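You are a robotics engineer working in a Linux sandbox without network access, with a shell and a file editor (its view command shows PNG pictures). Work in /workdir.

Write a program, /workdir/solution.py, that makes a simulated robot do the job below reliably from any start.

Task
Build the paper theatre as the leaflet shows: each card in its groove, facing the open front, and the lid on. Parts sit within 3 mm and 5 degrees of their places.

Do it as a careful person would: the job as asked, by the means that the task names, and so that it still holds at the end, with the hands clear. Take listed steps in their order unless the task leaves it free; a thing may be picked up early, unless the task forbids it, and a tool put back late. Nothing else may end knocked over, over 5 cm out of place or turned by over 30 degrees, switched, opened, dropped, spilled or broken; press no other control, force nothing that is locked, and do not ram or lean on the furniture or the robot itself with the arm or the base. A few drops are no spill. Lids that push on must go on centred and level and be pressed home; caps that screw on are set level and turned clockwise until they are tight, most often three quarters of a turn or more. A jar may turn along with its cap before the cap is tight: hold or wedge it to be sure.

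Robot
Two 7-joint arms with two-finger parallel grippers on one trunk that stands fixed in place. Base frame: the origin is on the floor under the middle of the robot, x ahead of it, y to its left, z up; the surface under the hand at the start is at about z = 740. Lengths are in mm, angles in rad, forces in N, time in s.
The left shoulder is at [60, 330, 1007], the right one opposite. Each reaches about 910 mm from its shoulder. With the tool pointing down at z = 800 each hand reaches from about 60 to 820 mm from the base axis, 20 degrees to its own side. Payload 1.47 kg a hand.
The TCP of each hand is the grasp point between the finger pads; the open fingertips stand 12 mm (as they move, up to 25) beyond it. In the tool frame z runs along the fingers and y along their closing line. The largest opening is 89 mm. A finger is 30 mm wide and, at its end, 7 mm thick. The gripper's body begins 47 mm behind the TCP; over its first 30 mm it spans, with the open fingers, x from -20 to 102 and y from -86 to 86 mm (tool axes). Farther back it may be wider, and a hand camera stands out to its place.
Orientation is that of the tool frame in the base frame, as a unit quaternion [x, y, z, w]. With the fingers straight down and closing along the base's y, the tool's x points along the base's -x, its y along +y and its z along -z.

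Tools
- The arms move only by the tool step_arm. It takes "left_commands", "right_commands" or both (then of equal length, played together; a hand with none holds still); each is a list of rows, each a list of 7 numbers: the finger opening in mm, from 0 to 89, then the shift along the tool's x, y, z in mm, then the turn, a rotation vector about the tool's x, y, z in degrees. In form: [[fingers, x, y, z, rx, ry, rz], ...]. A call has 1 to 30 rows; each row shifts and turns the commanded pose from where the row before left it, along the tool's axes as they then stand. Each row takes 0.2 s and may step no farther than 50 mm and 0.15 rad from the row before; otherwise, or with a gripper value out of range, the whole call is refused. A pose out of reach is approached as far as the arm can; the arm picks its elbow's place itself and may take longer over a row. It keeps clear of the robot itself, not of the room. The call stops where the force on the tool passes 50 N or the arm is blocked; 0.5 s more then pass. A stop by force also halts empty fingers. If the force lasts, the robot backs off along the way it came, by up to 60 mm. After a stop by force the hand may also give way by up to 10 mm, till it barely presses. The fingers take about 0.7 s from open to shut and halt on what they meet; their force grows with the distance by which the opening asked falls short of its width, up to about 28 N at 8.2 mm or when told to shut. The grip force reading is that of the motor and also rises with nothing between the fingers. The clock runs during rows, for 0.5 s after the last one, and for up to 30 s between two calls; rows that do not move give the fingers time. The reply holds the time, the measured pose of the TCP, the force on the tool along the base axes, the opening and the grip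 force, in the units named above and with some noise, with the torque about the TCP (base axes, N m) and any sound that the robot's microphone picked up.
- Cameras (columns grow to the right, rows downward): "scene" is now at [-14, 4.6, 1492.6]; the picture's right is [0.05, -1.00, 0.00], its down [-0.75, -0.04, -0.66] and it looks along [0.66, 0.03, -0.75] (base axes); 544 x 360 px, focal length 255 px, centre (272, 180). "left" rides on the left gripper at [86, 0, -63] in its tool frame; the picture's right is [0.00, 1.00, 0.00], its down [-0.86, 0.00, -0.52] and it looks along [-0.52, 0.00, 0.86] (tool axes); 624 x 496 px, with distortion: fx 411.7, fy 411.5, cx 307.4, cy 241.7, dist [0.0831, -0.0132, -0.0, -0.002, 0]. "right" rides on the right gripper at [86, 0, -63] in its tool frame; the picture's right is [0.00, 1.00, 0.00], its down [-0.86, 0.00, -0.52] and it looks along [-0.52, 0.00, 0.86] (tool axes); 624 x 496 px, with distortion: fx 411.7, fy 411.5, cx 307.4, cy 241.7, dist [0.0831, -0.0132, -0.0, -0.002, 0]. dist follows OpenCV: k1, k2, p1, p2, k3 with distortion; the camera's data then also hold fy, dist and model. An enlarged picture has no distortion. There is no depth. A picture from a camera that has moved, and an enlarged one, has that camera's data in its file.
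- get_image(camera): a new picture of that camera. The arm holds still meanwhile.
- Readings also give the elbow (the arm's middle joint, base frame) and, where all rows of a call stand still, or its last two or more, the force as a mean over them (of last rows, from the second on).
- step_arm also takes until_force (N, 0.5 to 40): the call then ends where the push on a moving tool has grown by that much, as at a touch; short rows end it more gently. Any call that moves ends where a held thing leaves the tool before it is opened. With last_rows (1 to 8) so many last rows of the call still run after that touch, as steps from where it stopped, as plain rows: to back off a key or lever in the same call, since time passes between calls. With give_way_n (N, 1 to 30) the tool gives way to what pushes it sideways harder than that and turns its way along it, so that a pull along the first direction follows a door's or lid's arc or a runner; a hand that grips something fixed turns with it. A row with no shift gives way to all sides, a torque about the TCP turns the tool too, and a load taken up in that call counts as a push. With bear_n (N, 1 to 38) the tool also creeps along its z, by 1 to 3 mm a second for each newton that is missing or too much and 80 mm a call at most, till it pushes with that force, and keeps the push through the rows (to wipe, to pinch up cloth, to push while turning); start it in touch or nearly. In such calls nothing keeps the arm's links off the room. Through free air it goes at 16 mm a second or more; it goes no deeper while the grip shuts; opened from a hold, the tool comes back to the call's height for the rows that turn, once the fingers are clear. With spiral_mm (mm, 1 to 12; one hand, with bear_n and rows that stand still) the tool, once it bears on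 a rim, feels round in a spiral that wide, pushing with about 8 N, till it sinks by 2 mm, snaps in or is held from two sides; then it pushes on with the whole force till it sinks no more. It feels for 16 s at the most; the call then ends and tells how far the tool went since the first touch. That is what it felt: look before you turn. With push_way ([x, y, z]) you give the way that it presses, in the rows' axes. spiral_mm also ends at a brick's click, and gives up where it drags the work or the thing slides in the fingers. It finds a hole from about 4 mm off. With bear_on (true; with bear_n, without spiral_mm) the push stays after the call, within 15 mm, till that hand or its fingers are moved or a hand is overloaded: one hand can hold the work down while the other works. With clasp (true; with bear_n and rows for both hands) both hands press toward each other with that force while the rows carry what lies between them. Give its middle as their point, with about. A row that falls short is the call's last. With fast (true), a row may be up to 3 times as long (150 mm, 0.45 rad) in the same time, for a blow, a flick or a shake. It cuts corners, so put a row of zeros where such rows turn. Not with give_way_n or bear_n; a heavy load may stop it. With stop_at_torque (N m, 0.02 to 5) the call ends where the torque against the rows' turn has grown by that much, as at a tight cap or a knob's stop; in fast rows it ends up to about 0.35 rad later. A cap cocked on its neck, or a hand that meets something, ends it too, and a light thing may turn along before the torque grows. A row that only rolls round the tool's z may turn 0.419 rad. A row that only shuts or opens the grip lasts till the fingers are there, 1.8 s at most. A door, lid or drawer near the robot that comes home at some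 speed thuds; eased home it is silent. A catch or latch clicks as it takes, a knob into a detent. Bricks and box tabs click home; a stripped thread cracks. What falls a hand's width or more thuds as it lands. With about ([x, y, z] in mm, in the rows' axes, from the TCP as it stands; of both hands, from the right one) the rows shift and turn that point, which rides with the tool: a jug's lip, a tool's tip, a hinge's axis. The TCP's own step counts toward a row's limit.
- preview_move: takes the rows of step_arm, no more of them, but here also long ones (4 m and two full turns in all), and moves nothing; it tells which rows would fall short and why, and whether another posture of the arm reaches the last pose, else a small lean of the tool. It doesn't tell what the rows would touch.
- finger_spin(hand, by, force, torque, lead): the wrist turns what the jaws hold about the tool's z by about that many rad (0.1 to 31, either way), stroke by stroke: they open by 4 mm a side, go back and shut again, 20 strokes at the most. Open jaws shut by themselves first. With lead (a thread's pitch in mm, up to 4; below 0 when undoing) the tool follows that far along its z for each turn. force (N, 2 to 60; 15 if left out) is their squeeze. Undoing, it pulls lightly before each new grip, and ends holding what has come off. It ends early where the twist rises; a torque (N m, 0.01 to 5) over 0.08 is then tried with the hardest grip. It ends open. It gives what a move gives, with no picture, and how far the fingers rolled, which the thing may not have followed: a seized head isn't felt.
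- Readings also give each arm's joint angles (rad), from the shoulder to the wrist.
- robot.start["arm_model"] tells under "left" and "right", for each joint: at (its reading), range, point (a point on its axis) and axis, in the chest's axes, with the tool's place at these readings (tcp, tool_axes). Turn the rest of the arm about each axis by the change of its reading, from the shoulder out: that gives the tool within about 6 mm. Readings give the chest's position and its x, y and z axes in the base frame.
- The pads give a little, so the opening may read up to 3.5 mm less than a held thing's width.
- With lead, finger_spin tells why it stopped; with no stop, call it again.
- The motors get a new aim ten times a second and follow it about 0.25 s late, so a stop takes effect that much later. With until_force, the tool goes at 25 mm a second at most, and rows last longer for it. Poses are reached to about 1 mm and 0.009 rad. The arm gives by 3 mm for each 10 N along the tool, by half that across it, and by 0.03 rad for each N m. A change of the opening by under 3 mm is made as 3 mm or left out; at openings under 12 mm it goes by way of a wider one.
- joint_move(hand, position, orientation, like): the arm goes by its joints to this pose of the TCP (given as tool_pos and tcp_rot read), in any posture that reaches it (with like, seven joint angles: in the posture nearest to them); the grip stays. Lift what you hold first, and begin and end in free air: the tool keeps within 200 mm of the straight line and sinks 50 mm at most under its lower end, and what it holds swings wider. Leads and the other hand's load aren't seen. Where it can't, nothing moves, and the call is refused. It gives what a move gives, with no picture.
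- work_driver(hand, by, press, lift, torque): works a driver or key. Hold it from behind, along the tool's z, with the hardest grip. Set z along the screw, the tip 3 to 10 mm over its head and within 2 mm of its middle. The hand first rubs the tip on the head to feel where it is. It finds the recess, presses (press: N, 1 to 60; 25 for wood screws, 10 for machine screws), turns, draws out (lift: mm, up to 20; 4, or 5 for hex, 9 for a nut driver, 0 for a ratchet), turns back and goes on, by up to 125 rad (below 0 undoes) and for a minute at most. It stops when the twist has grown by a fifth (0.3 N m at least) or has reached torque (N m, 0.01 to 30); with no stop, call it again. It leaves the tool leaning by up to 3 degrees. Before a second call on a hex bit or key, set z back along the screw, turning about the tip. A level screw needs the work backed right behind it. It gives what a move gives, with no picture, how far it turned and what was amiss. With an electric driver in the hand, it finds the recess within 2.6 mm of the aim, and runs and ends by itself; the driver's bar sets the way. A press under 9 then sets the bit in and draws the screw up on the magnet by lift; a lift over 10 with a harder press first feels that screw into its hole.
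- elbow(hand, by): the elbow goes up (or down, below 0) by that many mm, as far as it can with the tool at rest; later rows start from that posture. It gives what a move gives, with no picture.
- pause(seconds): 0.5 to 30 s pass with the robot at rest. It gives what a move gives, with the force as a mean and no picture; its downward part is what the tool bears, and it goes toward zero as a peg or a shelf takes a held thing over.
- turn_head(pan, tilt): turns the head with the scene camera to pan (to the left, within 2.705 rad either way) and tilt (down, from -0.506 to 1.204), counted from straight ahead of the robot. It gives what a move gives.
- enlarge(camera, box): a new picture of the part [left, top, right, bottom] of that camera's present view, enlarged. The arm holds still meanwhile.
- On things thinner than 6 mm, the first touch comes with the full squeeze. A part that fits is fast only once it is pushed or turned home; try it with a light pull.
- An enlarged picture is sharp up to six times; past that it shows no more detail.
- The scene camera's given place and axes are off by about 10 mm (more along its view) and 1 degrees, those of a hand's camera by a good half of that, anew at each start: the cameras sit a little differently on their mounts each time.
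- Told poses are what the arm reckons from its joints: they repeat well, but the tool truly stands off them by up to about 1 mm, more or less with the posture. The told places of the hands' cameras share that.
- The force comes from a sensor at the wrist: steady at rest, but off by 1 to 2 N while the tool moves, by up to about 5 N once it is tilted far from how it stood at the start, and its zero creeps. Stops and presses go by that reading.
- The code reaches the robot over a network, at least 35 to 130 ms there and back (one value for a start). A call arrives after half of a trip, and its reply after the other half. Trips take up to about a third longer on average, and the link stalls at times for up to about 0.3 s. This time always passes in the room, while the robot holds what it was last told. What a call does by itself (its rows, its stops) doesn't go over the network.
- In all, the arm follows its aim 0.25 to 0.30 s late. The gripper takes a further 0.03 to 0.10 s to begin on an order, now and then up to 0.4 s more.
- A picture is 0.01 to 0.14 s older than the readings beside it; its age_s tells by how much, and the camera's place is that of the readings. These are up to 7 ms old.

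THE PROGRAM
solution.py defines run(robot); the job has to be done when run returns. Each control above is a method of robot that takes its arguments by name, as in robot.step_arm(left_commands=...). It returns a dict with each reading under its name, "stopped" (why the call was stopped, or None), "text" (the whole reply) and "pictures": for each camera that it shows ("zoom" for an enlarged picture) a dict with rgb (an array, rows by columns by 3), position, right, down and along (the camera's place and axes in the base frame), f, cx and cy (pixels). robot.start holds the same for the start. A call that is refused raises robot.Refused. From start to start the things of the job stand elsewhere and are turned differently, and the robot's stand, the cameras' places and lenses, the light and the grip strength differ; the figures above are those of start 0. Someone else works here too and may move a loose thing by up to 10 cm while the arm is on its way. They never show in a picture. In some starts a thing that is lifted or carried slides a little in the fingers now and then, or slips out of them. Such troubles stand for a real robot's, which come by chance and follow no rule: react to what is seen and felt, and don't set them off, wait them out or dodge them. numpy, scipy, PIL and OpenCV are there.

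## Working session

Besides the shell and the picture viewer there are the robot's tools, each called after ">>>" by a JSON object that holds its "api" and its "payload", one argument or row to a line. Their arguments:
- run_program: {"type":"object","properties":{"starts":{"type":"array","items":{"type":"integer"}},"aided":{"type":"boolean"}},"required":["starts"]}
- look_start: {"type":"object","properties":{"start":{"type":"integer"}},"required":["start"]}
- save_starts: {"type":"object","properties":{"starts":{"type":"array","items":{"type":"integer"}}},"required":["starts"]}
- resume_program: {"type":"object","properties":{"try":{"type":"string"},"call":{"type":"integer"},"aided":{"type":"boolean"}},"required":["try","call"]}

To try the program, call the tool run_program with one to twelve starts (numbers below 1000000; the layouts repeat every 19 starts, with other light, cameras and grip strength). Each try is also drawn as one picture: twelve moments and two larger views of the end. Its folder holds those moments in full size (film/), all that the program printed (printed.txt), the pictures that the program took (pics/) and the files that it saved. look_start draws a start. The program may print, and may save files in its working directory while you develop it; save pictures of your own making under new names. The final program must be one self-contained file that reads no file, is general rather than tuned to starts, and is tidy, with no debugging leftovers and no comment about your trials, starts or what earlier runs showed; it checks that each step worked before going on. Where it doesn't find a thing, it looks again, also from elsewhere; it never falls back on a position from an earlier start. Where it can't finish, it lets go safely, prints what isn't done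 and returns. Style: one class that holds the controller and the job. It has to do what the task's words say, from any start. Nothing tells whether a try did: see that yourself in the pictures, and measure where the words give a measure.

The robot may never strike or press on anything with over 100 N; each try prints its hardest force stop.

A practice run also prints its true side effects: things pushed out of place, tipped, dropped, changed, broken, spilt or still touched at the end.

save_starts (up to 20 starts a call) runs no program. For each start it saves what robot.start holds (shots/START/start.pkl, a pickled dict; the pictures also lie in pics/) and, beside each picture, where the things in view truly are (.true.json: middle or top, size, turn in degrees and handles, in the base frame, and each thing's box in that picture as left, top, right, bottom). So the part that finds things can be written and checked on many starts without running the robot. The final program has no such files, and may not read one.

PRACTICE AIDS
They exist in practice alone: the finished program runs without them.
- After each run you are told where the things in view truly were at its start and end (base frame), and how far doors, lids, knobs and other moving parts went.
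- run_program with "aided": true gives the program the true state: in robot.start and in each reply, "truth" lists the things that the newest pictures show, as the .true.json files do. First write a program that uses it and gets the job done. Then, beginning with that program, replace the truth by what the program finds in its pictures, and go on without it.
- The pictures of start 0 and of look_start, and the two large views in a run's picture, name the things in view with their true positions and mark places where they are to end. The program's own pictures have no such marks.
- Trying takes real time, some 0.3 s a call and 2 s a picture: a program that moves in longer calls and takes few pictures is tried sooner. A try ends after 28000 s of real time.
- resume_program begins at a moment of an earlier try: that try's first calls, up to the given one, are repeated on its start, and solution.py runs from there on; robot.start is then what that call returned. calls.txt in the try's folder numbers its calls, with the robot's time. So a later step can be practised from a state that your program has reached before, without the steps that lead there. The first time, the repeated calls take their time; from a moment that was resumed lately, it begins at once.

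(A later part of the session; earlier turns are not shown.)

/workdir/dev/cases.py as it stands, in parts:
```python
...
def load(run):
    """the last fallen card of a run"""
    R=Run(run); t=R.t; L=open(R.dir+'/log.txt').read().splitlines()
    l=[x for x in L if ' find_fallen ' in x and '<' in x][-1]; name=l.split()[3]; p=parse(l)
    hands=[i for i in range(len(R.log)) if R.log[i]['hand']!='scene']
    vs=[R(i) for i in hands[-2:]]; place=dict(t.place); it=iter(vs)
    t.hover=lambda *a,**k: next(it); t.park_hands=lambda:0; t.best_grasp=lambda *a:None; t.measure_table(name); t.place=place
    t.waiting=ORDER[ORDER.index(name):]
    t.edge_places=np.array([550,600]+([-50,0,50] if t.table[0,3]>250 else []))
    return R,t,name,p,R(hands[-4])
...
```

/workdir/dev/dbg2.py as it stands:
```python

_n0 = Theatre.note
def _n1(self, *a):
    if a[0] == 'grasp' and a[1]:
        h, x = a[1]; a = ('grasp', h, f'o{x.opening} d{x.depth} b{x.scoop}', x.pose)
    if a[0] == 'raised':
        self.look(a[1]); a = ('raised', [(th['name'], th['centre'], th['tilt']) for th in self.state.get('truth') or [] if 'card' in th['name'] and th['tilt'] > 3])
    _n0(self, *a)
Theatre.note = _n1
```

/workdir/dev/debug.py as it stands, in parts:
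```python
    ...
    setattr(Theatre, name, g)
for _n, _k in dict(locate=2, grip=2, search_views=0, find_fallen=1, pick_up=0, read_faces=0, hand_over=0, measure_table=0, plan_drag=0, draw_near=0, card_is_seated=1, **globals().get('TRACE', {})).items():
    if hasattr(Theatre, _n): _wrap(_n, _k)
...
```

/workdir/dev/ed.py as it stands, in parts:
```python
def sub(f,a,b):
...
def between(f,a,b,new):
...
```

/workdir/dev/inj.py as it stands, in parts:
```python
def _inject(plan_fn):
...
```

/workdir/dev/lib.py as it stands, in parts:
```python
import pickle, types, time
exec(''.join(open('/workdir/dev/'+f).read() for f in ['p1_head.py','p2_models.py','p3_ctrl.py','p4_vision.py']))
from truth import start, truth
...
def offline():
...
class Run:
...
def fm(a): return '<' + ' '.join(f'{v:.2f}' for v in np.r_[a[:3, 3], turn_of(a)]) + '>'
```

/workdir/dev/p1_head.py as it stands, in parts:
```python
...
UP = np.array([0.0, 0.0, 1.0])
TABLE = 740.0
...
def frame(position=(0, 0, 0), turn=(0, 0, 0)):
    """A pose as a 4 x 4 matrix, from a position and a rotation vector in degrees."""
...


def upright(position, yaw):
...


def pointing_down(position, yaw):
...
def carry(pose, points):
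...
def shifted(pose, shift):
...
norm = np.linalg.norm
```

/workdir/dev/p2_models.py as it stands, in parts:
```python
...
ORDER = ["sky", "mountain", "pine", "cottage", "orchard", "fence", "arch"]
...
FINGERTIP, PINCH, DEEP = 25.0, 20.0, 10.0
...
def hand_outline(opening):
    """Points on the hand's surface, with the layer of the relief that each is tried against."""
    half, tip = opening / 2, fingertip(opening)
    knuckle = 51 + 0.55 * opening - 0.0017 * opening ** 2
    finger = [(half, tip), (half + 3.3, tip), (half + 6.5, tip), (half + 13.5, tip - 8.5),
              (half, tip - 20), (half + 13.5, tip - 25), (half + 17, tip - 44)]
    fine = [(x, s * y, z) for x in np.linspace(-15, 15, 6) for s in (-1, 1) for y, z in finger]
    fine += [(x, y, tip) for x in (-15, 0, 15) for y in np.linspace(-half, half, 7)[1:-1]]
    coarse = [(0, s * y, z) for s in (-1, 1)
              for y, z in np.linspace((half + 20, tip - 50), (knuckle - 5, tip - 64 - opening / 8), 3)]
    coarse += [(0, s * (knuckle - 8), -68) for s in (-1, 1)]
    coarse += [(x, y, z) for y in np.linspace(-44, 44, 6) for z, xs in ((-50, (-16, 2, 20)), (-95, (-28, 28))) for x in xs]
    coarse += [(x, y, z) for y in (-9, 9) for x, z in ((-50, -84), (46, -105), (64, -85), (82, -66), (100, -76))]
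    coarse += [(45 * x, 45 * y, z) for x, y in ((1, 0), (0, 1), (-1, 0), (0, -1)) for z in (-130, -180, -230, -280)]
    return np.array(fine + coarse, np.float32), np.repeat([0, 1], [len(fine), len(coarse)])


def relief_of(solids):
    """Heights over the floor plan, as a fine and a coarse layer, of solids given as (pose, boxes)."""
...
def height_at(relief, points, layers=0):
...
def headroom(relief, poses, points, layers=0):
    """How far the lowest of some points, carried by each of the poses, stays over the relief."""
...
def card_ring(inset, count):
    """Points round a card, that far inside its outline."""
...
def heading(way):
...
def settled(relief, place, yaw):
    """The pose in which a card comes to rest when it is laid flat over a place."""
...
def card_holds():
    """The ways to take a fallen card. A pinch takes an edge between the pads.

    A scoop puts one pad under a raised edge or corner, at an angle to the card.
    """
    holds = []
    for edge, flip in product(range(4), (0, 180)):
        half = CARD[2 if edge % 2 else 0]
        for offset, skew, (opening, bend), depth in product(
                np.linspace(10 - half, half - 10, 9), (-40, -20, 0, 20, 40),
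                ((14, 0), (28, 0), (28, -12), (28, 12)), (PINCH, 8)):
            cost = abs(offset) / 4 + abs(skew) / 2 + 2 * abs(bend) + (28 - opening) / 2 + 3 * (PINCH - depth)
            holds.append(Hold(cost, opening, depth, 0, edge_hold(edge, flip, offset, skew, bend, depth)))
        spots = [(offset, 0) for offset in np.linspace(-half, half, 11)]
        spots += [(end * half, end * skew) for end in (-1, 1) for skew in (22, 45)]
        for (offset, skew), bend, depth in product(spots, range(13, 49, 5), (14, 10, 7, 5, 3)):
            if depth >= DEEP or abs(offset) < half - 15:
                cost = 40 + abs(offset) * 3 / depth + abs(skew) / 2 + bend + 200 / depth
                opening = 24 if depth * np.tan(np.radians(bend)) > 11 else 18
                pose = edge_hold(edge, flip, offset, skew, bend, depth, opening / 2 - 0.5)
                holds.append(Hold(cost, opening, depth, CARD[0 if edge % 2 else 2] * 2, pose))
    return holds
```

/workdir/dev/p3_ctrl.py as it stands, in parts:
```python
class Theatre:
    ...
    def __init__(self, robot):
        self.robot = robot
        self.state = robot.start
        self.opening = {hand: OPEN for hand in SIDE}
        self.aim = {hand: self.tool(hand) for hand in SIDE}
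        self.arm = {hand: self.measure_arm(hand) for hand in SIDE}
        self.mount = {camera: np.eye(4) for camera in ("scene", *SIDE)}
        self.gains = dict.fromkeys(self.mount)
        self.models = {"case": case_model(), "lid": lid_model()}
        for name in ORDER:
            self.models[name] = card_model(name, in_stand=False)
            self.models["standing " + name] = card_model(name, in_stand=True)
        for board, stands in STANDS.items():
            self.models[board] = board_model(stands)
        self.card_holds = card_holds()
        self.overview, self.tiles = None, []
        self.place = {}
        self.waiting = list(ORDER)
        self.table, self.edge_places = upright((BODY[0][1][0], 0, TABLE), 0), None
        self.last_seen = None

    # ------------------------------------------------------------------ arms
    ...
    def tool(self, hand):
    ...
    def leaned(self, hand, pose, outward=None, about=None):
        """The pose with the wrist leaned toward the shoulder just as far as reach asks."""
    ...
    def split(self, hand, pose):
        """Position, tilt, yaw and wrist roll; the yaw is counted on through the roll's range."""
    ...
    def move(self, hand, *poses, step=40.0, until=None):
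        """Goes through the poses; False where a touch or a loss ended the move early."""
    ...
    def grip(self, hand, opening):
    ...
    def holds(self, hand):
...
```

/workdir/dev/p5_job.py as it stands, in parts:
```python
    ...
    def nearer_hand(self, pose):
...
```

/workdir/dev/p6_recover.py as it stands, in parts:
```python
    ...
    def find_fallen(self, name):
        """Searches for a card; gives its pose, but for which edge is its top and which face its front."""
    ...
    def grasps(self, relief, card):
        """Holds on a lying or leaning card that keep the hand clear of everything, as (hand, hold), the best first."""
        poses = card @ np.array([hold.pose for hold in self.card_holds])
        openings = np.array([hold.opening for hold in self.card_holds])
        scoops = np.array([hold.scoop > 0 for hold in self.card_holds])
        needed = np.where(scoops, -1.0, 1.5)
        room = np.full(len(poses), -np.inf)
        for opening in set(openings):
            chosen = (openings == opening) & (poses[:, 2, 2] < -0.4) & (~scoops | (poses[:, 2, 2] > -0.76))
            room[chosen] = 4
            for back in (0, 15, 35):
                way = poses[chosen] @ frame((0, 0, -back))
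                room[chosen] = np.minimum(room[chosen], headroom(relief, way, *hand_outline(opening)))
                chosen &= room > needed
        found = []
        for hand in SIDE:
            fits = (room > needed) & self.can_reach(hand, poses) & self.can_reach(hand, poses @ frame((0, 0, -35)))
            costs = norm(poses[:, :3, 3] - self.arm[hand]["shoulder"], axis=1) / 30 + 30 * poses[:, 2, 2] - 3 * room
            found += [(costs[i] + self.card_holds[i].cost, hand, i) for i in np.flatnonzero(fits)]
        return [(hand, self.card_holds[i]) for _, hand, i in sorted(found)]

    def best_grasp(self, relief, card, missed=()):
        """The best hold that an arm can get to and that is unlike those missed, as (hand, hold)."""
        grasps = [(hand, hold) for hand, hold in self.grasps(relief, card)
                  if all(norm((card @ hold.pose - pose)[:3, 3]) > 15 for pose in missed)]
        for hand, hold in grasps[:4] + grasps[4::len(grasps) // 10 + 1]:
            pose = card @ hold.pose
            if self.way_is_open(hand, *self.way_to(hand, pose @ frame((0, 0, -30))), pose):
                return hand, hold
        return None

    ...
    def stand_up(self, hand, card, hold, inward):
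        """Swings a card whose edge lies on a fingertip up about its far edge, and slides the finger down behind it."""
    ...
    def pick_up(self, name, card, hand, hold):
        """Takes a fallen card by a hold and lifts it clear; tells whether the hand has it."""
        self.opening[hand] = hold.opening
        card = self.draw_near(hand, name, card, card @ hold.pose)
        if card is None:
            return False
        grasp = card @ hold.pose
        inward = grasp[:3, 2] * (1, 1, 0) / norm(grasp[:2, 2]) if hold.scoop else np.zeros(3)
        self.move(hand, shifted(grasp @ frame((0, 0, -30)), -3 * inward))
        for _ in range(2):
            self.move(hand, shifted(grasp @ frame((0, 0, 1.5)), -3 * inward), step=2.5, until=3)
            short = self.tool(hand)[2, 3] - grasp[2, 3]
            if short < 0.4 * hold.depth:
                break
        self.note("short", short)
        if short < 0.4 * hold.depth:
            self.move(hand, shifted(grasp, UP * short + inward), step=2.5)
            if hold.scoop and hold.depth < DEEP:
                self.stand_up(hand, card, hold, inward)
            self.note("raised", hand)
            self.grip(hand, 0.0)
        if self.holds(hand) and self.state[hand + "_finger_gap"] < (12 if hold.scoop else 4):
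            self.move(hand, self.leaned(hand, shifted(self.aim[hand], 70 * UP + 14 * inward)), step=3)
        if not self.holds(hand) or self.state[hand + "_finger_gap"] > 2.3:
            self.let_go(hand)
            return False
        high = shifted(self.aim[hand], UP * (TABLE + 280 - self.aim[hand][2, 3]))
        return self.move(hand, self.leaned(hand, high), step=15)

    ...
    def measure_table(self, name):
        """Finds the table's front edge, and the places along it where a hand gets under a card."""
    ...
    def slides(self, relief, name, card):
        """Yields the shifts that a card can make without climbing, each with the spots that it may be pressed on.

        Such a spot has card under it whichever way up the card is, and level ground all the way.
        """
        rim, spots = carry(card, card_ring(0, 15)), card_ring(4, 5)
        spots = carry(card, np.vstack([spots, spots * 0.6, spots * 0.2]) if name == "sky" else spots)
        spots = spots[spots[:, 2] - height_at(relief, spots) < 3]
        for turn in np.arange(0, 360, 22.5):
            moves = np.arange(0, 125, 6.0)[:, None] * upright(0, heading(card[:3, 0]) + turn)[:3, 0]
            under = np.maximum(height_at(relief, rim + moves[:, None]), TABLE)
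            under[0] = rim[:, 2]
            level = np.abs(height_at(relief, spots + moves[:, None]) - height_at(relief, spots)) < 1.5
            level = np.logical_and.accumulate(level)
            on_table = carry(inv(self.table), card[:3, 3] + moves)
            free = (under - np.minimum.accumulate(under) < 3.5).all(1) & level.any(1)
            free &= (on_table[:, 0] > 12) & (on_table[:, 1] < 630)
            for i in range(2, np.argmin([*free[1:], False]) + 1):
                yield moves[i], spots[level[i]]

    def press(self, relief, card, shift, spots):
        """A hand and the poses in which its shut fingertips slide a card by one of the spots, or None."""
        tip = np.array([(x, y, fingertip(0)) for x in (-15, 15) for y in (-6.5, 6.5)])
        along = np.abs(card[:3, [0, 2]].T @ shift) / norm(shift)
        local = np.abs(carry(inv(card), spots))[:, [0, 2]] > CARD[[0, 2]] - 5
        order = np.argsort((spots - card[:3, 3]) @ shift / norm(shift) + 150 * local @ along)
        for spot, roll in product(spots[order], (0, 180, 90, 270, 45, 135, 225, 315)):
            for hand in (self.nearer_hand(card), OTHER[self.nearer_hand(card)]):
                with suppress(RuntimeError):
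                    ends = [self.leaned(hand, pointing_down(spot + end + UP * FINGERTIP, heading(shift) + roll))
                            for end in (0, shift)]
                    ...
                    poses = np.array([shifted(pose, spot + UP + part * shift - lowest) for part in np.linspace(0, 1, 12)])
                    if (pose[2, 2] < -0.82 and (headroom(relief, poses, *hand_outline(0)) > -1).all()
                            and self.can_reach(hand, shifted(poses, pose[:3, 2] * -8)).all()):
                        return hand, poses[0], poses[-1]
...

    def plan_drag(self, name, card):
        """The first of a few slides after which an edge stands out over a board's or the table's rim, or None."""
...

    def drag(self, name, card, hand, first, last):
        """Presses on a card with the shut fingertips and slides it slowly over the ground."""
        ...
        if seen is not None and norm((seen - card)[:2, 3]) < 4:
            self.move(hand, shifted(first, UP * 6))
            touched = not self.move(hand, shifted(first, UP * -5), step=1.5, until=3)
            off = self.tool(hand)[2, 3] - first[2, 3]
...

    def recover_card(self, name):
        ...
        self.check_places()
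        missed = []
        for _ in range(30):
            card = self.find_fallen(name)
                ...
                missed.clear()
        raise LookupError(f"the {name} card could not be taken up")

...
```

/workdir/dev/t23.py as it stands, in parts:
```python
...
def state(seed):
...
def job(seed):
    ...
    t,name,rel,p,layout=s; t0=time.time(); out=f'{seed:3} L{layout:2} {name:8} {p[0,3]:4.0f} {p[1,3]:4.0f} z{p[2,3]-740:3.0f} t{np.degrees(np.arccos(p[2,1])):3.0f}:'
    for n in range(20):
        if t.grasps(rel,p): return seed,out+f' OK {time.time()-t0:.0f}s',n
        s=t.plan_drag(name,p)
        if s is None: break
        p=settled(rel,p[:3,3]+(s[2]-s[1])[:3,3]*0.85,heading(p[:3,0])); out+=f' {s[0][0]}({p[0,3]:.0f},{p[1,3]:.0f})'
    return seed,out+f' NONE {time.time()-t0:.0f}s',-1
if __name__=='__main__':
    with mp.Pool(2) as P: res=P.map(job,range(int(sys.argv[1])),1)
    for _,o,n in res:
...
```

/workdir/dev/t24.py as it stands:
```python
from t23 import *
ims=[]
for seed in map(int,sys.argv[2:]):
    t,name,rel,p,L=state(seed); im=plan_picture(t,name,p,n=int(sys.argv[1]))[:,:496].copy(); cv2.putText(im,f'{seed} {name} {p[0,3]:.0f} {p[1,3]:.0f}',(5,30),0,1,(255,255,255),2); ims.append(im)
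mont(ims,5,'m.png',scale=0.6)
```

View /workdir/dev/m.png

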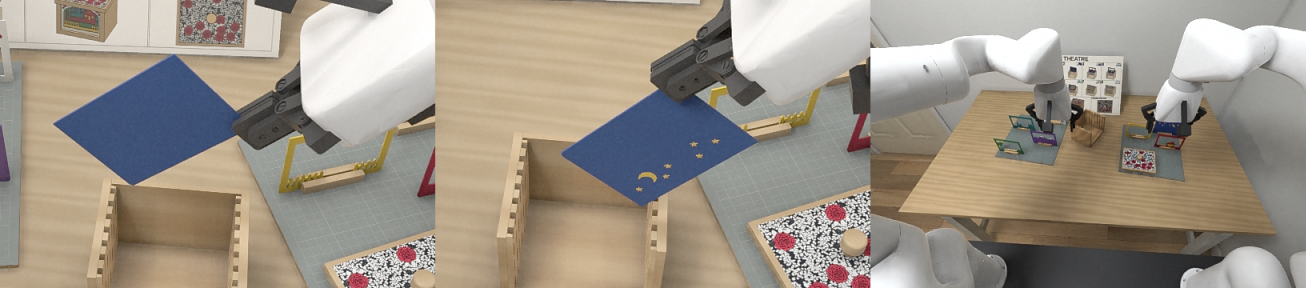

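```bash
cd /workdir/dev; cp p6_recover.py p6_v4.py; cp p2_models.py p2_v4.py; python3 - <<'E'
from ed import *
f='p2_models.py'
between(f,'    coarse += [(x, y, z) for y in np.linspace(-44','    return np.array(fine + coarse','''    coarse += [(x, y, z) for y in np.linspace(-44, 44, 6)
               for x, z in ((-16, -50), (2, -50), (20, -50), (-28, -95), (28, -95), (-28, -120), (28, -120))]
    coarse += [(x, y, z) for y in (-15, 15)
               for x, z in ((-54, -86), (-54, -118), (46, -105), (64, -85), (82, -66), (100, -76))]
    coarse += [(x, y, z) for x, y in product((-32, 32), repeat=2) for z in (-150, -190, -230, -280)]
    coarse += [(x, y, z) for x, y in ((45, 0), (0, 45), (-45, 0), (0, -45)) for z in (-130, -170, -210, -250)]
''')
sub(f,'''range(13, 49, 5), (14, 10, 7, 5, 3)):
            if depth >= DEEP or abs(offset) < half - 15:
''','''range(12, 48, 5), (14, 10, 7, 5, 3)):
            if depth >= DEEP or (abs(offset) < half - 15 and depth * np.sin(np.radians(bend)) > 1.9):
''')
E
cat ed.py; sed -n '/^def hand_outline/,/^def relief_of/p' p2_models.py
```

```text
def sub(f,a,b):
    s=open(f).read(); assert s.count(a)==1,(f,a,s.count(a)); open(f,'w').write(s.replace(a,b))
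def between(f,a,b,new):
    s=open(f).read(); i=s.index(a); j=s.index(b,i) if b else len(s); open(f,'w').write(s[:i]+new+s[j:])
def hand_outline(opening):
    """Points on the hand's surface, with the layer of the relief that each is tried against."""
    half, tip = opening / 2, fingertip(opening)
    knuckle = 51 + 0.55 * opening - 0.0017 * opening ** 2
    finger = [(half, tip), (half + 3.3, tip), (half + 6.5, tip), (half + 13.5, tip - 8.5),
              (half, tip - 20), (half + 13.5, tip - 25), (half + 17, tip - 44)]
    fine = [(x, s * y, z) for x in np.linspace(-15, 15, 6) for s in (-1, 1) for y, z in finger]
    fine += [(x, y, tip) for x in (-15, 0, 15) for y in np.linspace(-half, half, 7)[1:-1]]
    coarse = [(0, s * y, z) for s in (-1, 1)
              for y, z in np.linspace((half + 20, tip - 50), (knuckle - 5, tip - 64 - opening / 8), 3)]
    coarse += [(0, s * (knuckle - 8), -68) for s in (-1, 1)]
    coarse += [(x, y, z) for y in np.linspace(-44, 44, 6)
               for x, z in ((-16, -50), (2, -50), (20, -50), (-28, -95), (28, -95), (-28, -120), (28, -120))]
    coarse += [(x, y, z) for y in (-15, 15)
               for x, z in ((-54, -86), (-54, -118), (46, -105), (64, -85), (82, -66), (100, -76))]
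    coarse += [(x, y, z) for x, y in product((-32, 32), repeat=2) for z in (-150, -190, -230, -280)]
    coarse += [(x, y, z) for x, y in ((45, 0), (0, 45), (-45, 0), (0, -45)) for z in (-130, -170, -210, -250)]
    return np.array(fine + coarse, np.float32), np.repeat([0, 1], [len(fine), len(coarse)])


def relief_of(solids):
```

```bash
cd /workdir/dev; python3 - <<'E'
from ed import *
f='p6_recover.py'
sub(f,'''        scoops = np.array([hold.scoop > 0 for hold in self.card_holds])
        needed = np.where(scoops, -1.0, 1.5)
''','''        needed = np.array([-1.0 if hold.scoop else 1.5 for hold in self.card_holds])
        steepest = np.array([1.0 if not hold.scoop else 0.76 if hold.depth >= DEEP else 0.7 for hold in self.card_holds])
''')
sub(f,'''(poses[:, 2, 2] < -0.4) & (~scoops | (poses[:, 2, 2] > -0.76))''','''(-poses[:, 2, 2] > 0.4) & (-poses[:, 2, 2] <= steepest)''')
sub(f,'''    def best_grasp(self, relief, card, missed=()):
        """The best hold that an arm can get to and that is unlike those missed, as (hand, hold)."""
        grasps = [(hand, hold) for hand, hold in self.grasps(relief, card)
                  if all(norm((card @ hold.pose - pose)[:3, 3]) > 15 for pose in missed)]
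''','''    def untried(self, pose):
        return all(norm((pose - other)[:3, 3]) > 15 for other in self.tried)

    def best_grasp(self, relief, card):
        """The best new hold that an arm can get to, as (hand, hold), or None."""
        grasps = [(hand, hold) for hand, hold in self.grasps(relief, card) if self.untried(card @ hold.pose)]
''')
between(f,'        self.move(hand, shifted(grasp @ frame((0, 0, -30)), -3 * inward))','        if self.holds(hand) and self.state','''        self.tried.append(grasp)
        self.move(hand, shifted(grasp @ frame((0, 0, -30)), -3 * inward))
        self.move(hand, shifted(grasp @ frame((0, 0, 2.5 if hold.scoop else 0)), -3 * inward), step=2.5, until=3)
        short = self.tool(hand)[2, 3] - grasp[2, 3]
        self.note("short", short)
        if short < 0.4 * hold.depth + 1:
            self.move(hand, shifted(grasp, UP * short + 3 * inward), step=2.5)
            if hold.scoop and hold.depth < DEEP:
                self.stand_up(hand, card, hold, inward)
            self.note("raised", hand)
            self.grip(hand, 0.0)
''')
between(f,'    def plan_drag(self','    def drag(self','''    def plan_drag(self, name, card, visited):
        """The first of a few slides to a new place in and around which the card can be taken, or None."""
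        relief, yaw, cell = self.relief(name), heading(card[:3, 0]), 9.0

        def cell_of(place):
            return round(place[0] / cell), round(place[1] / cell)

        @cache
        def can_take(x, y):
            pose = settled(relief, cell * np.array([x, y, 0]), yaw)
            rim = carry(pose, card_ring(0, 9))
            return ((rim[:, 2] - height_at(relief, rim) > 5).sum() > 2
                    and (rim[:, 2].max() > TABLE + 4 or np.abs(self.edge_places - cell * y).min() < 30)
                    and len(self.grasps(relief, pose)) > 1)

        queue, seen = [(0.0, 0, 0, card[:3, 3], None)], set(map(cell_of, visited))
        best, budget = (0, None), 6000
        while queue and budget > 0 and best[0] < 5:
            _, _, count, place, first = heappop(queue)
            budget -= 10 if best[0] else 1
            if count == 1 and (first := self.press(relief, card, *first)) is None:
                continue
            x, y = cell_of(place)
            if count and can_take(x, y):
                around = sum(can_take(x + i, y + j) for i, j in ((0, 0), (1, 0), (-1, 0), (0, 1), (0, -1)))
                best = max(best, (around, first), key=lambda result: result[0])
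            for shift, spots in self.slides(relief, name, settled(relief, place, yaw) if count else card):
                after = place + shift
                if cell_of(after) not in seen:
                    seen.add(cell_of(after))
                    rest = np.hypot(after[0] - self.table[0, 3], np.abs(self.edge_places - after[1]).min()) / 90
                    cost = count + norm(shift) / 1000 + (rest if height_at(relief, after) <= TABLE else 0)
                    heappush(queue, (cost, len(seen), count + 1, after, first or (shift, spots)))
        return best[1]

''')
sub(f,'''                    if (pose[2, 2] < -0.82 and (headroom(relief, poses, *hand_outline(0)) > -1).all()
''','''                    if (pose[2, 2] < -0.82 and self.untried(poses[0])
                            and (headroom(relief, poses, *hand_outline(0)) > -1).all()
''')
sub(f,'''            self.move(hand, shifted(first, UP * 6))
''','''            self.tried.append(first)
            self.move(hand, shifted(first, UP * 6))
''')
between(f,'        missed = []\n        for _ in range(30):','        raise LookupError(f"the {name} card could not be taken up")','''        self.tried, visited = [], []
        for _ in range(40):
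            card = self.find_fallen(name)
            visited.append(card[:3, 3])
            grasp = self.best_grasp(self.relief(name), card)
            self.note("grasp", grasp)
            if grasp:
                if self.pick_up(name, card, *grasp):
                    return grasp[0]
                continue
            if self.edge_places is None:
                self.measure_table(name)
            drag = self.plan_drag(name, card, visited) if card[2, 1] > 0.9 else None
            if drag:
                self.drag(name, card, *drag)
            elif self.tried:
                self.tried, visited = [], []
            else:
                break
''')
sub(f,'''            free &= (on_table[:, 0] > 12) & (on_table[:, 1] < 630)
''','''            reach = norm((card[:3, 3] + moves - self.arm[self.nearer_hand(card)]["shoulder"])[:, :2], axis=1)
            free &= (on_table[:, 0] > 12) & (on_table[:, 1] < 630) & (reach < max(reach[0], 740))
''')
sub(f,'''        spots = carry(card, np.vstack([spots, spots * 0.6, spots * 0.2]) if name == "sky" else spots)
''','''        spots = carry(card, np.vstack([spots * part for part in (1, 0.7, 0.4, 0.1)]) if name == "sky" else spots)
''')
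sub('p3_ctrl.py','        self.last_seen = None\n','        self.last_seen, self.tried = None, []\n')
f='t23.py'
sub(f,'    for n in range(20):\n','    V=[]\n    for n in range(20):\n        V.append(p[:3,3])\n')
sub(f,'s=t.plan_drag(name,p)','s=t.plan_drag(name,p,V)')
sub(f,"heading(p[:3,0])); out+=","heading(p[:3,0])); t.tried.append(s[1]); out+=")
sub(f,"res=P.map(job,range(int(sys.argv[1])),1)","res=P.map(job,range(int(sys.argv[1])) if len(sys.argv)==2 else list(map(int,sys.argv[1:])),1)")
E
cat > t27.py <<'E'
from cases import *
t=offline()
for d in (600,700,740,780,820):
    try: print(d, t.split('right',t.leaned('right',pointing_down((60+d,-330,766),0)))[0][3:6].round())
    except Exception as e: print(d,e)
R=Run('047'); R(7); t=R.t; t.waiting=ORDER[1:]; t.table=upright((205,0,TABLE),0); p=frame((514.4,282.6,753.2),(77.0,-74.3,-63.1))
for h,x in t.grasps(t.relief('mountain'),p)[:5]: print(h,x.opening,x.depth,x.scoop,fm(x.pose))
E
python3 t27.py; time python3 t23.py 140
```

```text
600 [ 0. -0.  0.]
700 [ 0. -0.  0.]
740 [-0. -7.  0.]
780 [ -0. -17.   0.]
820 [ -0. -29.   0.]
left 18 10 120.0 <65.46 16.35 -45.00 32.85 -85.58 32.85>
left 18 10 120.0 <68.81 14.38 -48.56 90.49 32.21 -134.16>
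left 18 10 120.0 <64.01 16.77 -45.00 36.72 -84.46 36.72>
left 18 10 120.0 <64.01 16.77 -45.00 99.52 43.27 -99.52>
left 18 10 120.0 <67.62 15.16 -48.08 88.28 37.53 -130.88>
  7 L17 sky       772 -266 z  5 t  5: r(791,-361) r(780,-421) r(684,-402) r(599,-420) r(504,-402) r(404,-382) r(309,-364) r(288,-264) r(268,-164) r(247,-64) r(267,36) l(286,136) l(267,231) r(286,331) l(265,431) l(245,531) l(236,576) OK 30s
 28 L12 sky       771 -189 z  5 t  5: r(768,-235) r(792,-308) r(788,-359) r(686,-351) r(585,-344) r(507,-369) r(405,-362) l(375,-270) r(343,-173) r(351,-71) r(319,26) l(287,123) r(294,224) r(262,321) l(270,423) l(277,520) l(227,578) OK 41s
 42 L 1 sky       738 -280 z  5 t  5: r(753,-370) r(763,-430) r(667,-446) r(567,-463) r(467,-440) l(392,-452) r(309,-393) l(292,-292) r(276,-192) r(259,-91) r(282,8) l(266,109) l(250,205) r(273,304) l(256,405) l(279,504) l(236,573) OK 44s
 49 L 0 sky       777 -345 z 10 t 11: r(776,-442) r(775,-473) r(757,-490) r(660,-489) r(558,-487) r(461,-486) r(368,-445) r(369,-343) r(371,-247) r(333,-152) r(295,-57) r(297,45) l(298,142) l(300,244) r(262,339) r(264,441) l(265,517) l(226,558) OK 21s
 56 L 6 sky       779 -295 z  4 t  4: r(792,-381) r(794,-391) r(795,-401) r(787,-435) r(686,-451) r(585,-467) r(486,-442) r(426,-452) r(343,-392) l(328,-291) l(312,-190) r(297,-89) r(282,7) l(266,107) r(251,208) r(275,307) l(260,403) l(283,497) l(238,571) OK 57s
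 70 L12 sky       744 -205 z 12 t 14: r(769,-205) r(771,-307) r(771,-337) r(669,-339) r(567,-340) r(506,-367) r(404,-368) l(366,-279) r(325,-185) r(324,-83) r(323,19) l(321,116) l(281,209) l(279,311) l(278,413) l(277,510) l(229,556) OK 47s
 77 L 1 sky       707 -285 z 13 t 11: NONE 0s
 81 L 1 orchard   419  399 z  4 t  4: l(334,456) l(292,520) l(228,562) OK 1s
 84 L12 sky       770 -184 z  5 t  5: r(770,-224) r(770,-306) r(770,-337) r(668,-336) r(566,-336) r(505,-361) r(408,-361) l(371,-271) r(334,-182) r(334,-80) r(298,10) l(298,107) l(261,197) r(261,293) r(262,395) l(262,477) l(227,562) OK 59s
 89 L16 fence     735 -123 z  7 t  0: l(745,-119) l(744,-94) l(740,-84) r(734,-70) r(740,-56) r(734,-42) r(733,-32) r(729,-22) l(723,-8) r(654,59) l(580,130) l(572,149) l(568,139) NONE 57s
 91 L13 sky       713 -349 z 19 t  0: r(721,-343) r(726,-363) r(736,-361) r(742,-369) r(752,-371) OK 39s
 98 L 6 sky       734 -276 z 12 t 14: r(731,-286) r(733,-306) r(724,-311) r(725,-321) r(719,-329) r(722,-360) r(719,-369) OK 33s
101 L 5 cottage   792 -261 z 15 t  9: NONE 0s
112 L 3 sky       741 -252 z  5 t  5: r(789,-324) r(776,-389) r(730,-420) r(645,-403) r(550,-422) r(450,-402) r(349,-382) l(330,-282) r(310,-182) r(290,-82) r(270,18) l(250,118) l(269,213) r(249,313) r(269,413) l(249,513) l(237,573) OK 54s
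116 L 4 orchard   429  457 z  5 t  4: l(333,489) l(260,553) l(226,565) OK 1s
119 L 8 sky       763 -326 z  4 t  4: r(748,-417) r(743,-447) r(642,-431) r(542,-414) r(457,-434) r(362,-418) r(338,-319) r(315,-220) r(292,-120) r(269,-21) r(285,80) l(262,179) l(278,280) r(255,379) r(272,480) l(251,569) l(225,585) OK 49s
121 L 5 pine      815  459 z  7 t  0: l(812,449) NONE 1s
126 L 5 sky       889 -269 z 10 t 11: NONE 0s
127 L 9 mountain  518  283 z 14 t  8: NONE 0s
133 L 9 sky       656 -273 z 19 t  0: NONE 0s
{-1: 7, 0: 97, 1: 19, 2: 4, 3: 2, 4: 0, 5: 1, 6: 0, 7: 1}
real	5m0.928s
user	9m48.388s
sys	0m1.799s
```

```bash
cd /workdir/dev; sed -i 's/(reach < max(reach\[0\], 740))/(reach < max(reach[0], 800))/' p6_recover.py; python3 t24.py 110 77 101 127 133 89 121 126 91 98 7
```

```text
(no output)
```

View /workdir/dev/m.png

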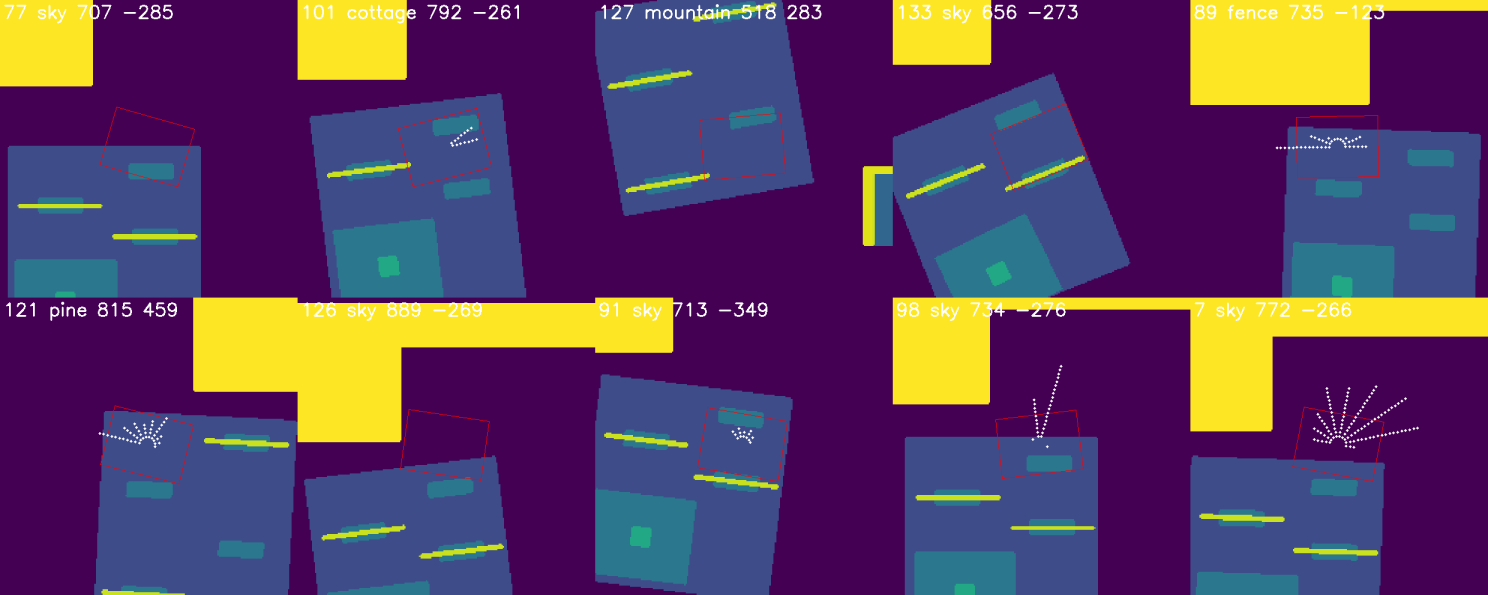

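```bash
cd /workdir/dev; python3 - <<'E'
from ed import *
f='p6_recover.py'
between(f,'    def slides(self','            on_table = ','''    def slides(self, relief, name, card):
        """Yields the shifts that a card can make without climbing, each with the spots that it may be pressed on.

        Such a spot is the middle of the solid sky, or lies on a card's border over level ground.
        """
        rim, spots = carry(card, card_ring(0, 15)), carry(card, [(0, 0, 0), *card_ring(4, 5)])
        ground = height_at(relief, spots)
        for turn in np.arange(0, 360, 22.5):
            moves = np.arange(0, 125, 6.0)[:, None] * upright(0, heading(card[:3, 0]) + turn)[:3, 0]
            under = np.maximum(height_at(relief, rim + moves[:, None]), TABLE)
            under[0] = rim[:, 2]
            level = (spots[:, 2] - ground < 3) & (np.abs(height_at(relief, spots + moves[:, None]) - ground) < 1.5)
            level[:, 0] = name == "sky"
            level = np.logical_and.accumulate(level)
''')
E
cat > x14.py <<'E'
SHARE = 0.4
_inject(lambda rng: [str(n) for n in rng.choice(ORDER, 3, replace=False)])
E
python3 t23.py 77 98 91 121 7; ./mk.sh debug.py dbg2.py inj.py x14.py
cat > sm.sh <<'E'
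#!/bin/bash
# summary of a batch: ./sm.sh 036
for d in /workdir/runs/$1_*; do python3 - $d <<'P'
import sys,re
L=open(sys.argv[1]+'/log.txt').read().splitlines(); out=sys.argv[1].split('/')[-1]+':'
for l in L:
    w=l.split()
    if len(w)<3: continue
    if w[2]=='INJECT': out+=f'\n  {w[1]} {w[3]} {w[4]}:'
    elif w[2]=='find_fallen' and (not out.endswith(')')) and '<' in l: p=[float(x) for x in l[l.rindex('<')+1:].split()[:3]]; last=f' ({p[0]:.0f},{p[1]:.0f},{p[2]-740:.0f})'; out+=last if out[-1] in ':-.' else ''
    elif w[2]=='grasp' and w[3]!='None': out+=f' {w[3][0]}{w[5]}{"p" if w[6]=="b0" else "s"}'
    elif w[2]=='pick_up': out+='+' if w[-1]=='True' else '-'
    elif w[2]=='plan_drag': out+=' NOPLAN' if w[-1]=='None' else ' D'
    elif w[2]=='hand_over': out+=' H'
    elif w[2]=='card_is_seated' and out[-1] not in ':.' and w[-1]=='True': out+=' seated.'
    elif w[2]=='RAISED': out+=f' [{w[1]} '+' '.join(w[4:])+']'
    elif w[2:4]==['fallen','lid']: out+=f' lid?{w[4]},{w[5]}'
    elif w[2:4]==['lid','on']: out+=f' on:{w[4]}'
    elif 'Error' in l and 'raise' not in l: out+=' '+l
    elif 'limit' in l or ('STOP' in l and 'by as much' not in l and 'left the' not in l): out+=' !'+w[1]
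print(out)
P
done
E
```

```text
 77 L 1 sky       707 -285 z 13 t 11: NONE 0s
 98 L 6 sky       734 -276 z 12 t 14: r(731,-286) r(725,-306) NONE 7s
 91 L13 sky       713 -349 z 19 t  0: r(739,-366) r(749,-363) NONE 15s
  7 L17 sky       772 -266 z  5 t  5: r(826,-346) r(784,-410) r(744,-402) r(702,-431) r(682,-435) r(586,-417) r(486,-397) r(386,-378) r(366,-278) r(346,-183) r(326,-83) r(305,17) l(285,117) r(264,217) l(282,312) r(262,412) l(281,512) l(235,579) OK 39s
{-1: 3, 0: 0, 1: 0, 2: 1, 3: 0, 4: 0, 5: 0, 6: 0, 7: 0}
1699 ../solution.py
```

>>> {"api": "run_program", "payload": {
  "starts": [162,163,164,165,166,167],
  "aided": true
}}

```text
start 162: the program ran to its end; ended at 629 s after 311 calls; force stops 0; side effects: none; picture: runs/049_start162/film.png
truly, at the start (base frame, mm): theatre case middle [688.0, 86.0, 791.0], turned 98.0 degrees; sky card middle [729.0, -320.0, 791.0], turned -93.0 degrees; mountain card middle [607.0, 260.0, 791.0], turned -88.0 degrees; pine card middle [682.0, 402.0, 791.0], turned -88.0 degrees; cottage card middle [634.0, -321.0, 791.0], turned -93.0 degrees; orchard card middle [527.0, 397.0, 791.0], turned -88.0 degrees; fence card middle [686.0, -183.0, 791.0], turned -93.0 degrees; arch card middle [765.0, 265.0, 791.0], turned -88.0 degrees; theatre lid middle [522.0, -187.0, 763.0], turned -66.0 degrees; paper theatre parts board middle [619.0, -245.0, 749.0], turned -93.0 degrees
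truly, at the end (base frame, mm): theatre case middle [451.0, 28.0, 791.0], turned -90.0 degrees; pine card middle [463.0, 28.0, 797.0], turned -90.0 degrees; cottage card middle [448.0, 28.0, 797.0], turned -90.0 degrees; orchard card middle [433.0, 29.0, 797.0], turned -90.0 degrees; fence card middle [418.0, 29.0, 797.0], turned -90.0 degrees; arch card middle [403.0, 29.0, 797.0], turned -90.0 degrees; theatre lid middle [451.0, 29.0, 852.0], turned -90.0 degrees; paper theatre parts board middle [645.0, 331.0, 749.0], turned -88.0 degrees; paper theatre parts board middle [619.0, -245.0, 749.0], turned -93.0 degrees
Trying again, as the mountain slipped out of the fingers.
Trying again, as the pine slipped out of the fingers.
Trying again, as the arch slipped out of the fingers.
The theatre is built.

start 163: the program ran to its end; ended at 660 s after 319 calls; force stops 0; side effects: none; picture: runs/049_start163/film.png
truly, at the start (base frame, mm): theatre case middle [579.0, 79.0, 791.0], turned -93.0 degrees; sky card middle [722.0, -256.0, 791.0], turned -90.0 degrees; mountain card middle [561.0, 280.0, 791.0], turned -85.0 degrees; pine card middle [628.0, 426.0, 791.0], turned -85.0 degrees; cottage card middle [627.0, -260.0, 791.0], turned -90.0 degrees; orchard card middle [474.0, 413.0, 791.0], turned -85.0 degrees; fence card middle [672.0, -121.0, 791.0], turned -90.0 degrees; arch card middle [718.0, 294.0, 791.0], turned -85.0 degrees; theatre lid middle [529.0, -130.0, 763.0], turned -90.0 degrees; paper theatre parts board middle [608.0, -185.0, 749.0], turned -90.0 degrees
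truly, at the end (base frame, mm): theatre case middle [440.0, 50.0, 791.0], turned -90.0 degrees; sky card middle [482.0, 50.0, 797.0], turned -90.0 degrees; mountain card middle [467.0, 50.0, 797.0], turned -90.0 degrees; pine card middle [452.0, 50.0, 797.0], turned -90.0 degrees; cottage card middle [437.0, 50.0, 797.0], turned -90.0 degrees; orchard card middle [422.0, 51.0, 797.0], turned -90.0 degrees; fence card middle [407.0, 50.0, 797.0], turned -90.0 degrees; arch card middle [392.0, 50.0, 797.0], turned -90.0 degrees; theatre lid middle [440.0, 50.0, 852.0], turned -90.0 degrees; paper theatre parts board middle [596.0, 353.0, 749.0], turned -85.0 degrees; paper theatre parts board middle [608.0, -185.0, 749.0], turned -90.0 degrees
Trying again, as the mountain slipped out of the fingers.
Trying again, as the orchard slipped out of the fingers.
Trying again, as the fence slipped out of the fingers.
The theatre is built.

start 164: the program ran to its end; ended at 666 s after 328 calls; force stops 0; side effects: none; picture: runs/049_start164/film.png
truly, at the start (base frame, mm): theatre case middle [606.0, 139.0, 791.0], turned -87.0 degrees; sky card middle [708.0, -189.0, 791.0], turned -89.0 degrees; mountain card middle [571.0, 417.0, 791.0], turned -93.0 degrees; pine card middle [658.0, 553.0, 791.0], turned -93.0 degrees; cottage card middle [613.0, -196.0, 791.0], turned -89.0 degrees; orchard card middle [503.0, 560.0, 791.0], turned -93.0 degrees; fence card middle [655.0, -55.0, 791.0], turned -89.0 degrees; arch card middle [729.0, 409.0, 791.0], turned -93.0 degrees; theatre lid middle [509.0, -51.0, 763.0], turned -104.0 degrees
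truly, at the end (base frame, mm): theatre case middle [441.0, 118.0, 791.0], turned -89.0 degrees; sky card middle [483.0, 119.0, 797.0], turned -89.0 degrees; mountain card middle [468.0, 119.0, 797.0], turned -89.0 degrees; pine card middle [453.0, 118.0, 797.0], turned -90.0 degrees; cottage card middle [438.0, 118.0, 797.0], turned -89.0 degrees; orchard card middle [423.0, 117.0, 797.0], turned -89.0 degrees; fence card middle [408.0, 118.0, 797.0], turned -90.0 degrees; arch card middle [393.0, 118.0, 797.0], turned -90.0 degrees; theatre lid middle [441.0, 118.0, 852.0], turned -89.0 degrees; paper theatre parts board middle [616.0, 485.0, 749.0], turned -93.0 degrees
Trying again, as the cottage slipped out of the fingers.
Trying again, as the orchard slipped out of the fingers.
Trying again, as the fence slipped out of the fingers.
The theatre is built.

start 165: the program ran to its end; ended at 670 s after 332 calls; force stops 0; side effects: none; picture: runs/049_start165/film.png
truly, at the start (base frame, mm): theatre case middle [707.0, 52.0, 791.0], turned 20.0 degrees; sky card middle [753.0, -347.0, 791.0], turned -97.0 degrees; mountain card middle [618.0, 260.0, 791.0], turned -91.0 degrees; pine card middle [700.0, 399.0, 791.0], turned -91.0 degrees; cottage card middle [658.0, -340.0, 791.0], turned -97.0 degrees; orchard card middle [545.0, 401.0, 791.0], turned -91.0 degrees; fence card middle [720.0, -207.0, 791.0], turned -97.0 degrees; arch card middle [776.0, 257.0, 791.0], turned -91.0 degrees; theatre lid middle [577.0, -199.0, 763.0], turned -97.0 degrees; paper theatre parts board middle [649.0, -264.0, 749.0], turned -97.0 degrees
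truly, at the end (base frame, mm): theatre case middle [450.0, 31.0, 791.0], turned -90.0 degrees; sky card middle [492.0, 32.0, 797.0], turned -90.0 degrees; mountain card middle [477.0, 31.0, 797.0], turned -90.0 degrees; pine card middle [462.0, 32.0, 797.0], turned -90.0 degrees; cottage card middle [447.0, 32.0, 797.0], turned -90.0 degrees; orchard card middle [432.0, 32.0, 797.0], turned -90.0 degrees; fence card middle [417.0, 32.0, 797.0], turned -90.0 degrees; arch card middle [403.0, 31.0, 797.0], turned -90.0 degrees; theatre lid middle [451.0, 32.0, 852.0], turned -90.0 degrees; paper theatre parts board middle [660.0, 330.0, 749.0], turned -91.0 degrees; paper theatre parts board middle [649.0, -264.0, 749.0], turned -97.0 degrees
Trying again, as the mountain slipped out of the fingers.
Trying again, as the cottage slipped out of the fingers.
Trying again, as the orchard slipped out of the fingers.
The theatre is built.

start 166: the program ran to its end; ended at 625 s after 301 calls; force stops 0; side effects: none; picture: runs/049_start166/film.png
truly, at the start (base frame, mm): theatre case middle [706.0, 27.0, 791.0], turned -24.0 degrees; sky card middle [789.0, -358.0, 791.0], turned -84.0 degrees; mountain card middle [673.0, 213.0, 791.0], turned -91.0 degrees; pine card middle [755.0, 352.0, 791.0], turned -91.0 degrees; cottage card middle [695.0, -372.0, 791.0], turned -84.0 degrees; orchard card middle [600.0, 354.0, 791.0], turned -91.0 degrees; fence card middle [726.0, -228.0, 791.0], turned -84.0 degrees; arch card middle [831.0, 212.0, 791.0], turned -91.0 degrees; theatre lid middle [594.0, -263.0, 763.0], turned -176.0 degrees; paper theatre parts board middle [669.0, -300.0, 749.0], turned -84.0 degrees
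truly, at the end (base frame, mm): theatre case middle [451.0, 29.0, 791.0], turned -90.0 degrees; sky card middle [493.0, 29.0, 797.0], turned -90.0 degrees; mountain card middle [478.0, 28.0, 797.0], turned -90.0 degrees; pine card middle [463.0, 29.0, 797.0], turned -90.0 degrees; cottage card middle [448.0, 29.0, 797.0], turned -90.0 degrees; orchard card middle [433.0, 29.0, 797.0], turned -90.0 degrees; fence card middle [418.0, 29.0, 797.0], turned -90.0 degrees; arch card middle [403.0, 30.0, 797.0], turned -90.0 degrees; theatre lid middle [452.0, 29.0, 852.0], turned -90.0 degrees; paper theatre parts board middle [668.0, -299.0, 749.0], turned -84.0 degrees; paper theatre parts board middle [715.0, 281.0, 749.0], turned -90.0 degrees
Trying again, as the sky slipped out of the fingers.
Trying again, as the mountain slipped out of the fingers.
Trying again, as the cottage slipped out of the fingers.
The theatre is built.

start 167: the program ran to its end; ended at 797 s after 365 calls; force stops 0; side effects: none; picture: runs/049_start167/film.png
truly, at the start (base frame, mm): theatre case middle [666.0, 2.0, 791.0], turned 69.0 degrees; sky card middle [735.0, -326.0, 791.0], turned -78.0 degrees; mountain card middle [614.0, 227.0, 791.0], turned -85.0 degrees; pine card middle [681.0, 373.0, 791.0], turned -85.0 degrees; cottage card middle [643.0, -352.0, 791.0], turned -78.0 degrees; orchard card middle [527.0, 360.0, 791.0], turned -85.0 degrees; fence card middle [657.0, -205.0, 791.0], turned -78.0 degrees; arch card middle [771.0, 240.0, 791.0], turned -85.0 degrees; theatre lid middle [519.0, -246.0, 763.0], turned -78.0 degrees; paper theatre parts board middle [609.0, -282.0, 749.0], turned -78.0 degrees
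truly, at the end (base frame, mm): theatre case middle [450.0, 29.0, 791.0], turned -89.0 degrees; sky card middle [492.0, 30.0, 797.0], turned -89.0 degrees; mountain card middle [477.0, 29.0, 797.0], turned -90.0 degrees; pine card middle [462.0, 28.0, 797.0], turned -89.0 degrees; cottage card middle [448.0, 29.0, 797.0], turned -89.0 degrees; orchard card middle [432.0, 28.0, 797.0], turned -89.0 degrees; fence card middle [417.0, 28.0, 797.0], turned -89.0 degrees; arch card middle [402.0, 29.0, 797.0], turned -89.0 degrees; theatre lid middle [451.0, 29.0, 852.0], turned -89.0 degrees; paper theatre parts board middle [649.0, 300.0, 749.0], turned -85.0 degrees; paper theatre parts board middle [611.0, -281.0, 749.0], turned -77.0 degrees
Trying again, as the sky slipped out of the fingers.
Trying again, as the pine slipped out of the fingers.
Trying again, as the fence slipped out of the fingers.
The theatre is built.
```

```bash
cd /workdir/dev; ./sm.sh 049
```

```text
049_start162:
  #79 mountain 1/11: (560,258,13) ld10s+ H seated.
  #138 pine 1/15: (683,402,48) ld20.0p+ seated.
  #242 arch 1/15: (709,264,14) ld10s+ H seated. on:1.00
049_start163:
  #78 mountain 0/11: (561,279,49) ld20.0p+ seated.
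  #163 orchard 1/14: (429,410,11) ld14s+ H H seated.
  #231 fence 1/12: (628,-118,19) ld10s+ H seated. on:1.00
049_start164:
  #114 cottage 4/13: (536,-132,19) rd14s+ H seated.
  #172 orchard 0/16: (451,562,10) ld10s+ H H seated.
  #240 fence 1/12: (609,-54,19) ld10s+ H seated. on:1.00
049_start165:
  #77 mountain 2/11: (572,261,13) ld10s+ H seated.
  #156 cottage 2/15: (610,-336,18) rd14s+ H seated.
  #214 orchard 0/14: (595,400,14) ld14s+ H H seated. on:0.98
049_start166:
  #58 sky 5/17: (742,-299,50) rd20.0p+ seated.
  #116 mountain 4/11: (589,175,6) ld3s+ seated.
  #186 cottage 1/16: (698,-372,50) rd20.0p+ seated. on:1.00
049_start167:
  #59 sky 2/15: (689,-339,19) D D D rd10s+ H seated.
  #182 pine 5/15: (592,293,15) ld14s+ H seated.
  #278 fence 1/13: (616,-215,19) rd10s+ H seated. on:1.00
```

```bash
cd /workdir/dev; cat > t28.py <<'E'
from t23 import *
for seed,at in ((77,None),(98,(725,-306)),(91,(749,-363))):
    t,name,rel,p,L=state(seed)
    if at: p=settled(rel,np.array([*at,0.]),heading(p[:3,0]))
    rim=carry(p,card_ring(0,15)); print(seed,fm(p),'gap',(rim[:,2]-height_at(rel,rim)).round().astype(int).tolist())
    S=list(t.slides(rel,name,p)); print(len(S),[ (s.round()[:2].tolist(),len(q),t.press(rel,p,s,q) is not None) for s,q in S[::max(1,len(S)//8)]])
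E
python3 t28.py
```

```text
77 <707.19 -285.15 753.29 51.02 -72.98 -84.14> gap [11, 10, 9, 8, 7, 12, 11, 10, 8, 7, 6, 5, 4, 3, 2, 1, 2, 2, 3, 3, 4, 4, 5, 5, 6, 6, 7, 7, 8, 8, 9, 10, 11, 13, 8, 9, 10, 11, 12, 13, 14, 16, 17, 18, 19, 19, 19, 18, 18, 17, 5, 4, 4, 3, 3, 14, 14, 13, 13, 12]
0 []
98 <725.00 -306.00 755.65 63.85 -52.80 -72.16> gap [23, 22, 20, 19, 18, 16, 15, 13, 12, 10, 9, 8, 12, 11, 9, 8, 8, 7, 7, 6, 6, 5, 5, 4, 4, 4, 3, 3, 2, 2, 2, 4, 5, 6, 8, 9, 11, 12, 14, 15, 16, 18, 19, 21, 22, 23, 18, 18, 18, 19, 19, 20, 20, 21, 21, 22, 22, 23, 23, 24]
0 []
91 <749.00 -363.00 758.75 64.57 -76.16 -76.16> gap [13, 13, 13, 13, 13, 13, 13, 13, 13, 13, 13, 13, 13, 13, 19, 19, 19, 19, 19, 19, 19, 19, 19, 19, 19, 19, 19, 19, 19, 19, 19, 19, 19, 19, 19, 19, 19, 19, 19, 19, 19, 19, 19, 19, 19, 13, 13, 13, 13, 13, 13, 13, 13, 13, 13, 13, 13, 13, 13, 13]
13 [([7.0, -10.0], 1, True), ([10.0, -6.0], 1, True), ([15.0, -10.0], 1, True), ([12.0, -2.0], 1, True), ([18.0, -3.0], 1, True), ([24.0, -4.0], 1, True), ([30.0, -5.0], 1, True), ([6.0, 10.0], 1, True), ([10.0, 15.0], 1, True), ([13.0, 20.0], 1, True), ([16.0, 25.0], 1, True), ([19.0, 31.0], 1, True), ([22.0, 36.0], 1, False)]
```

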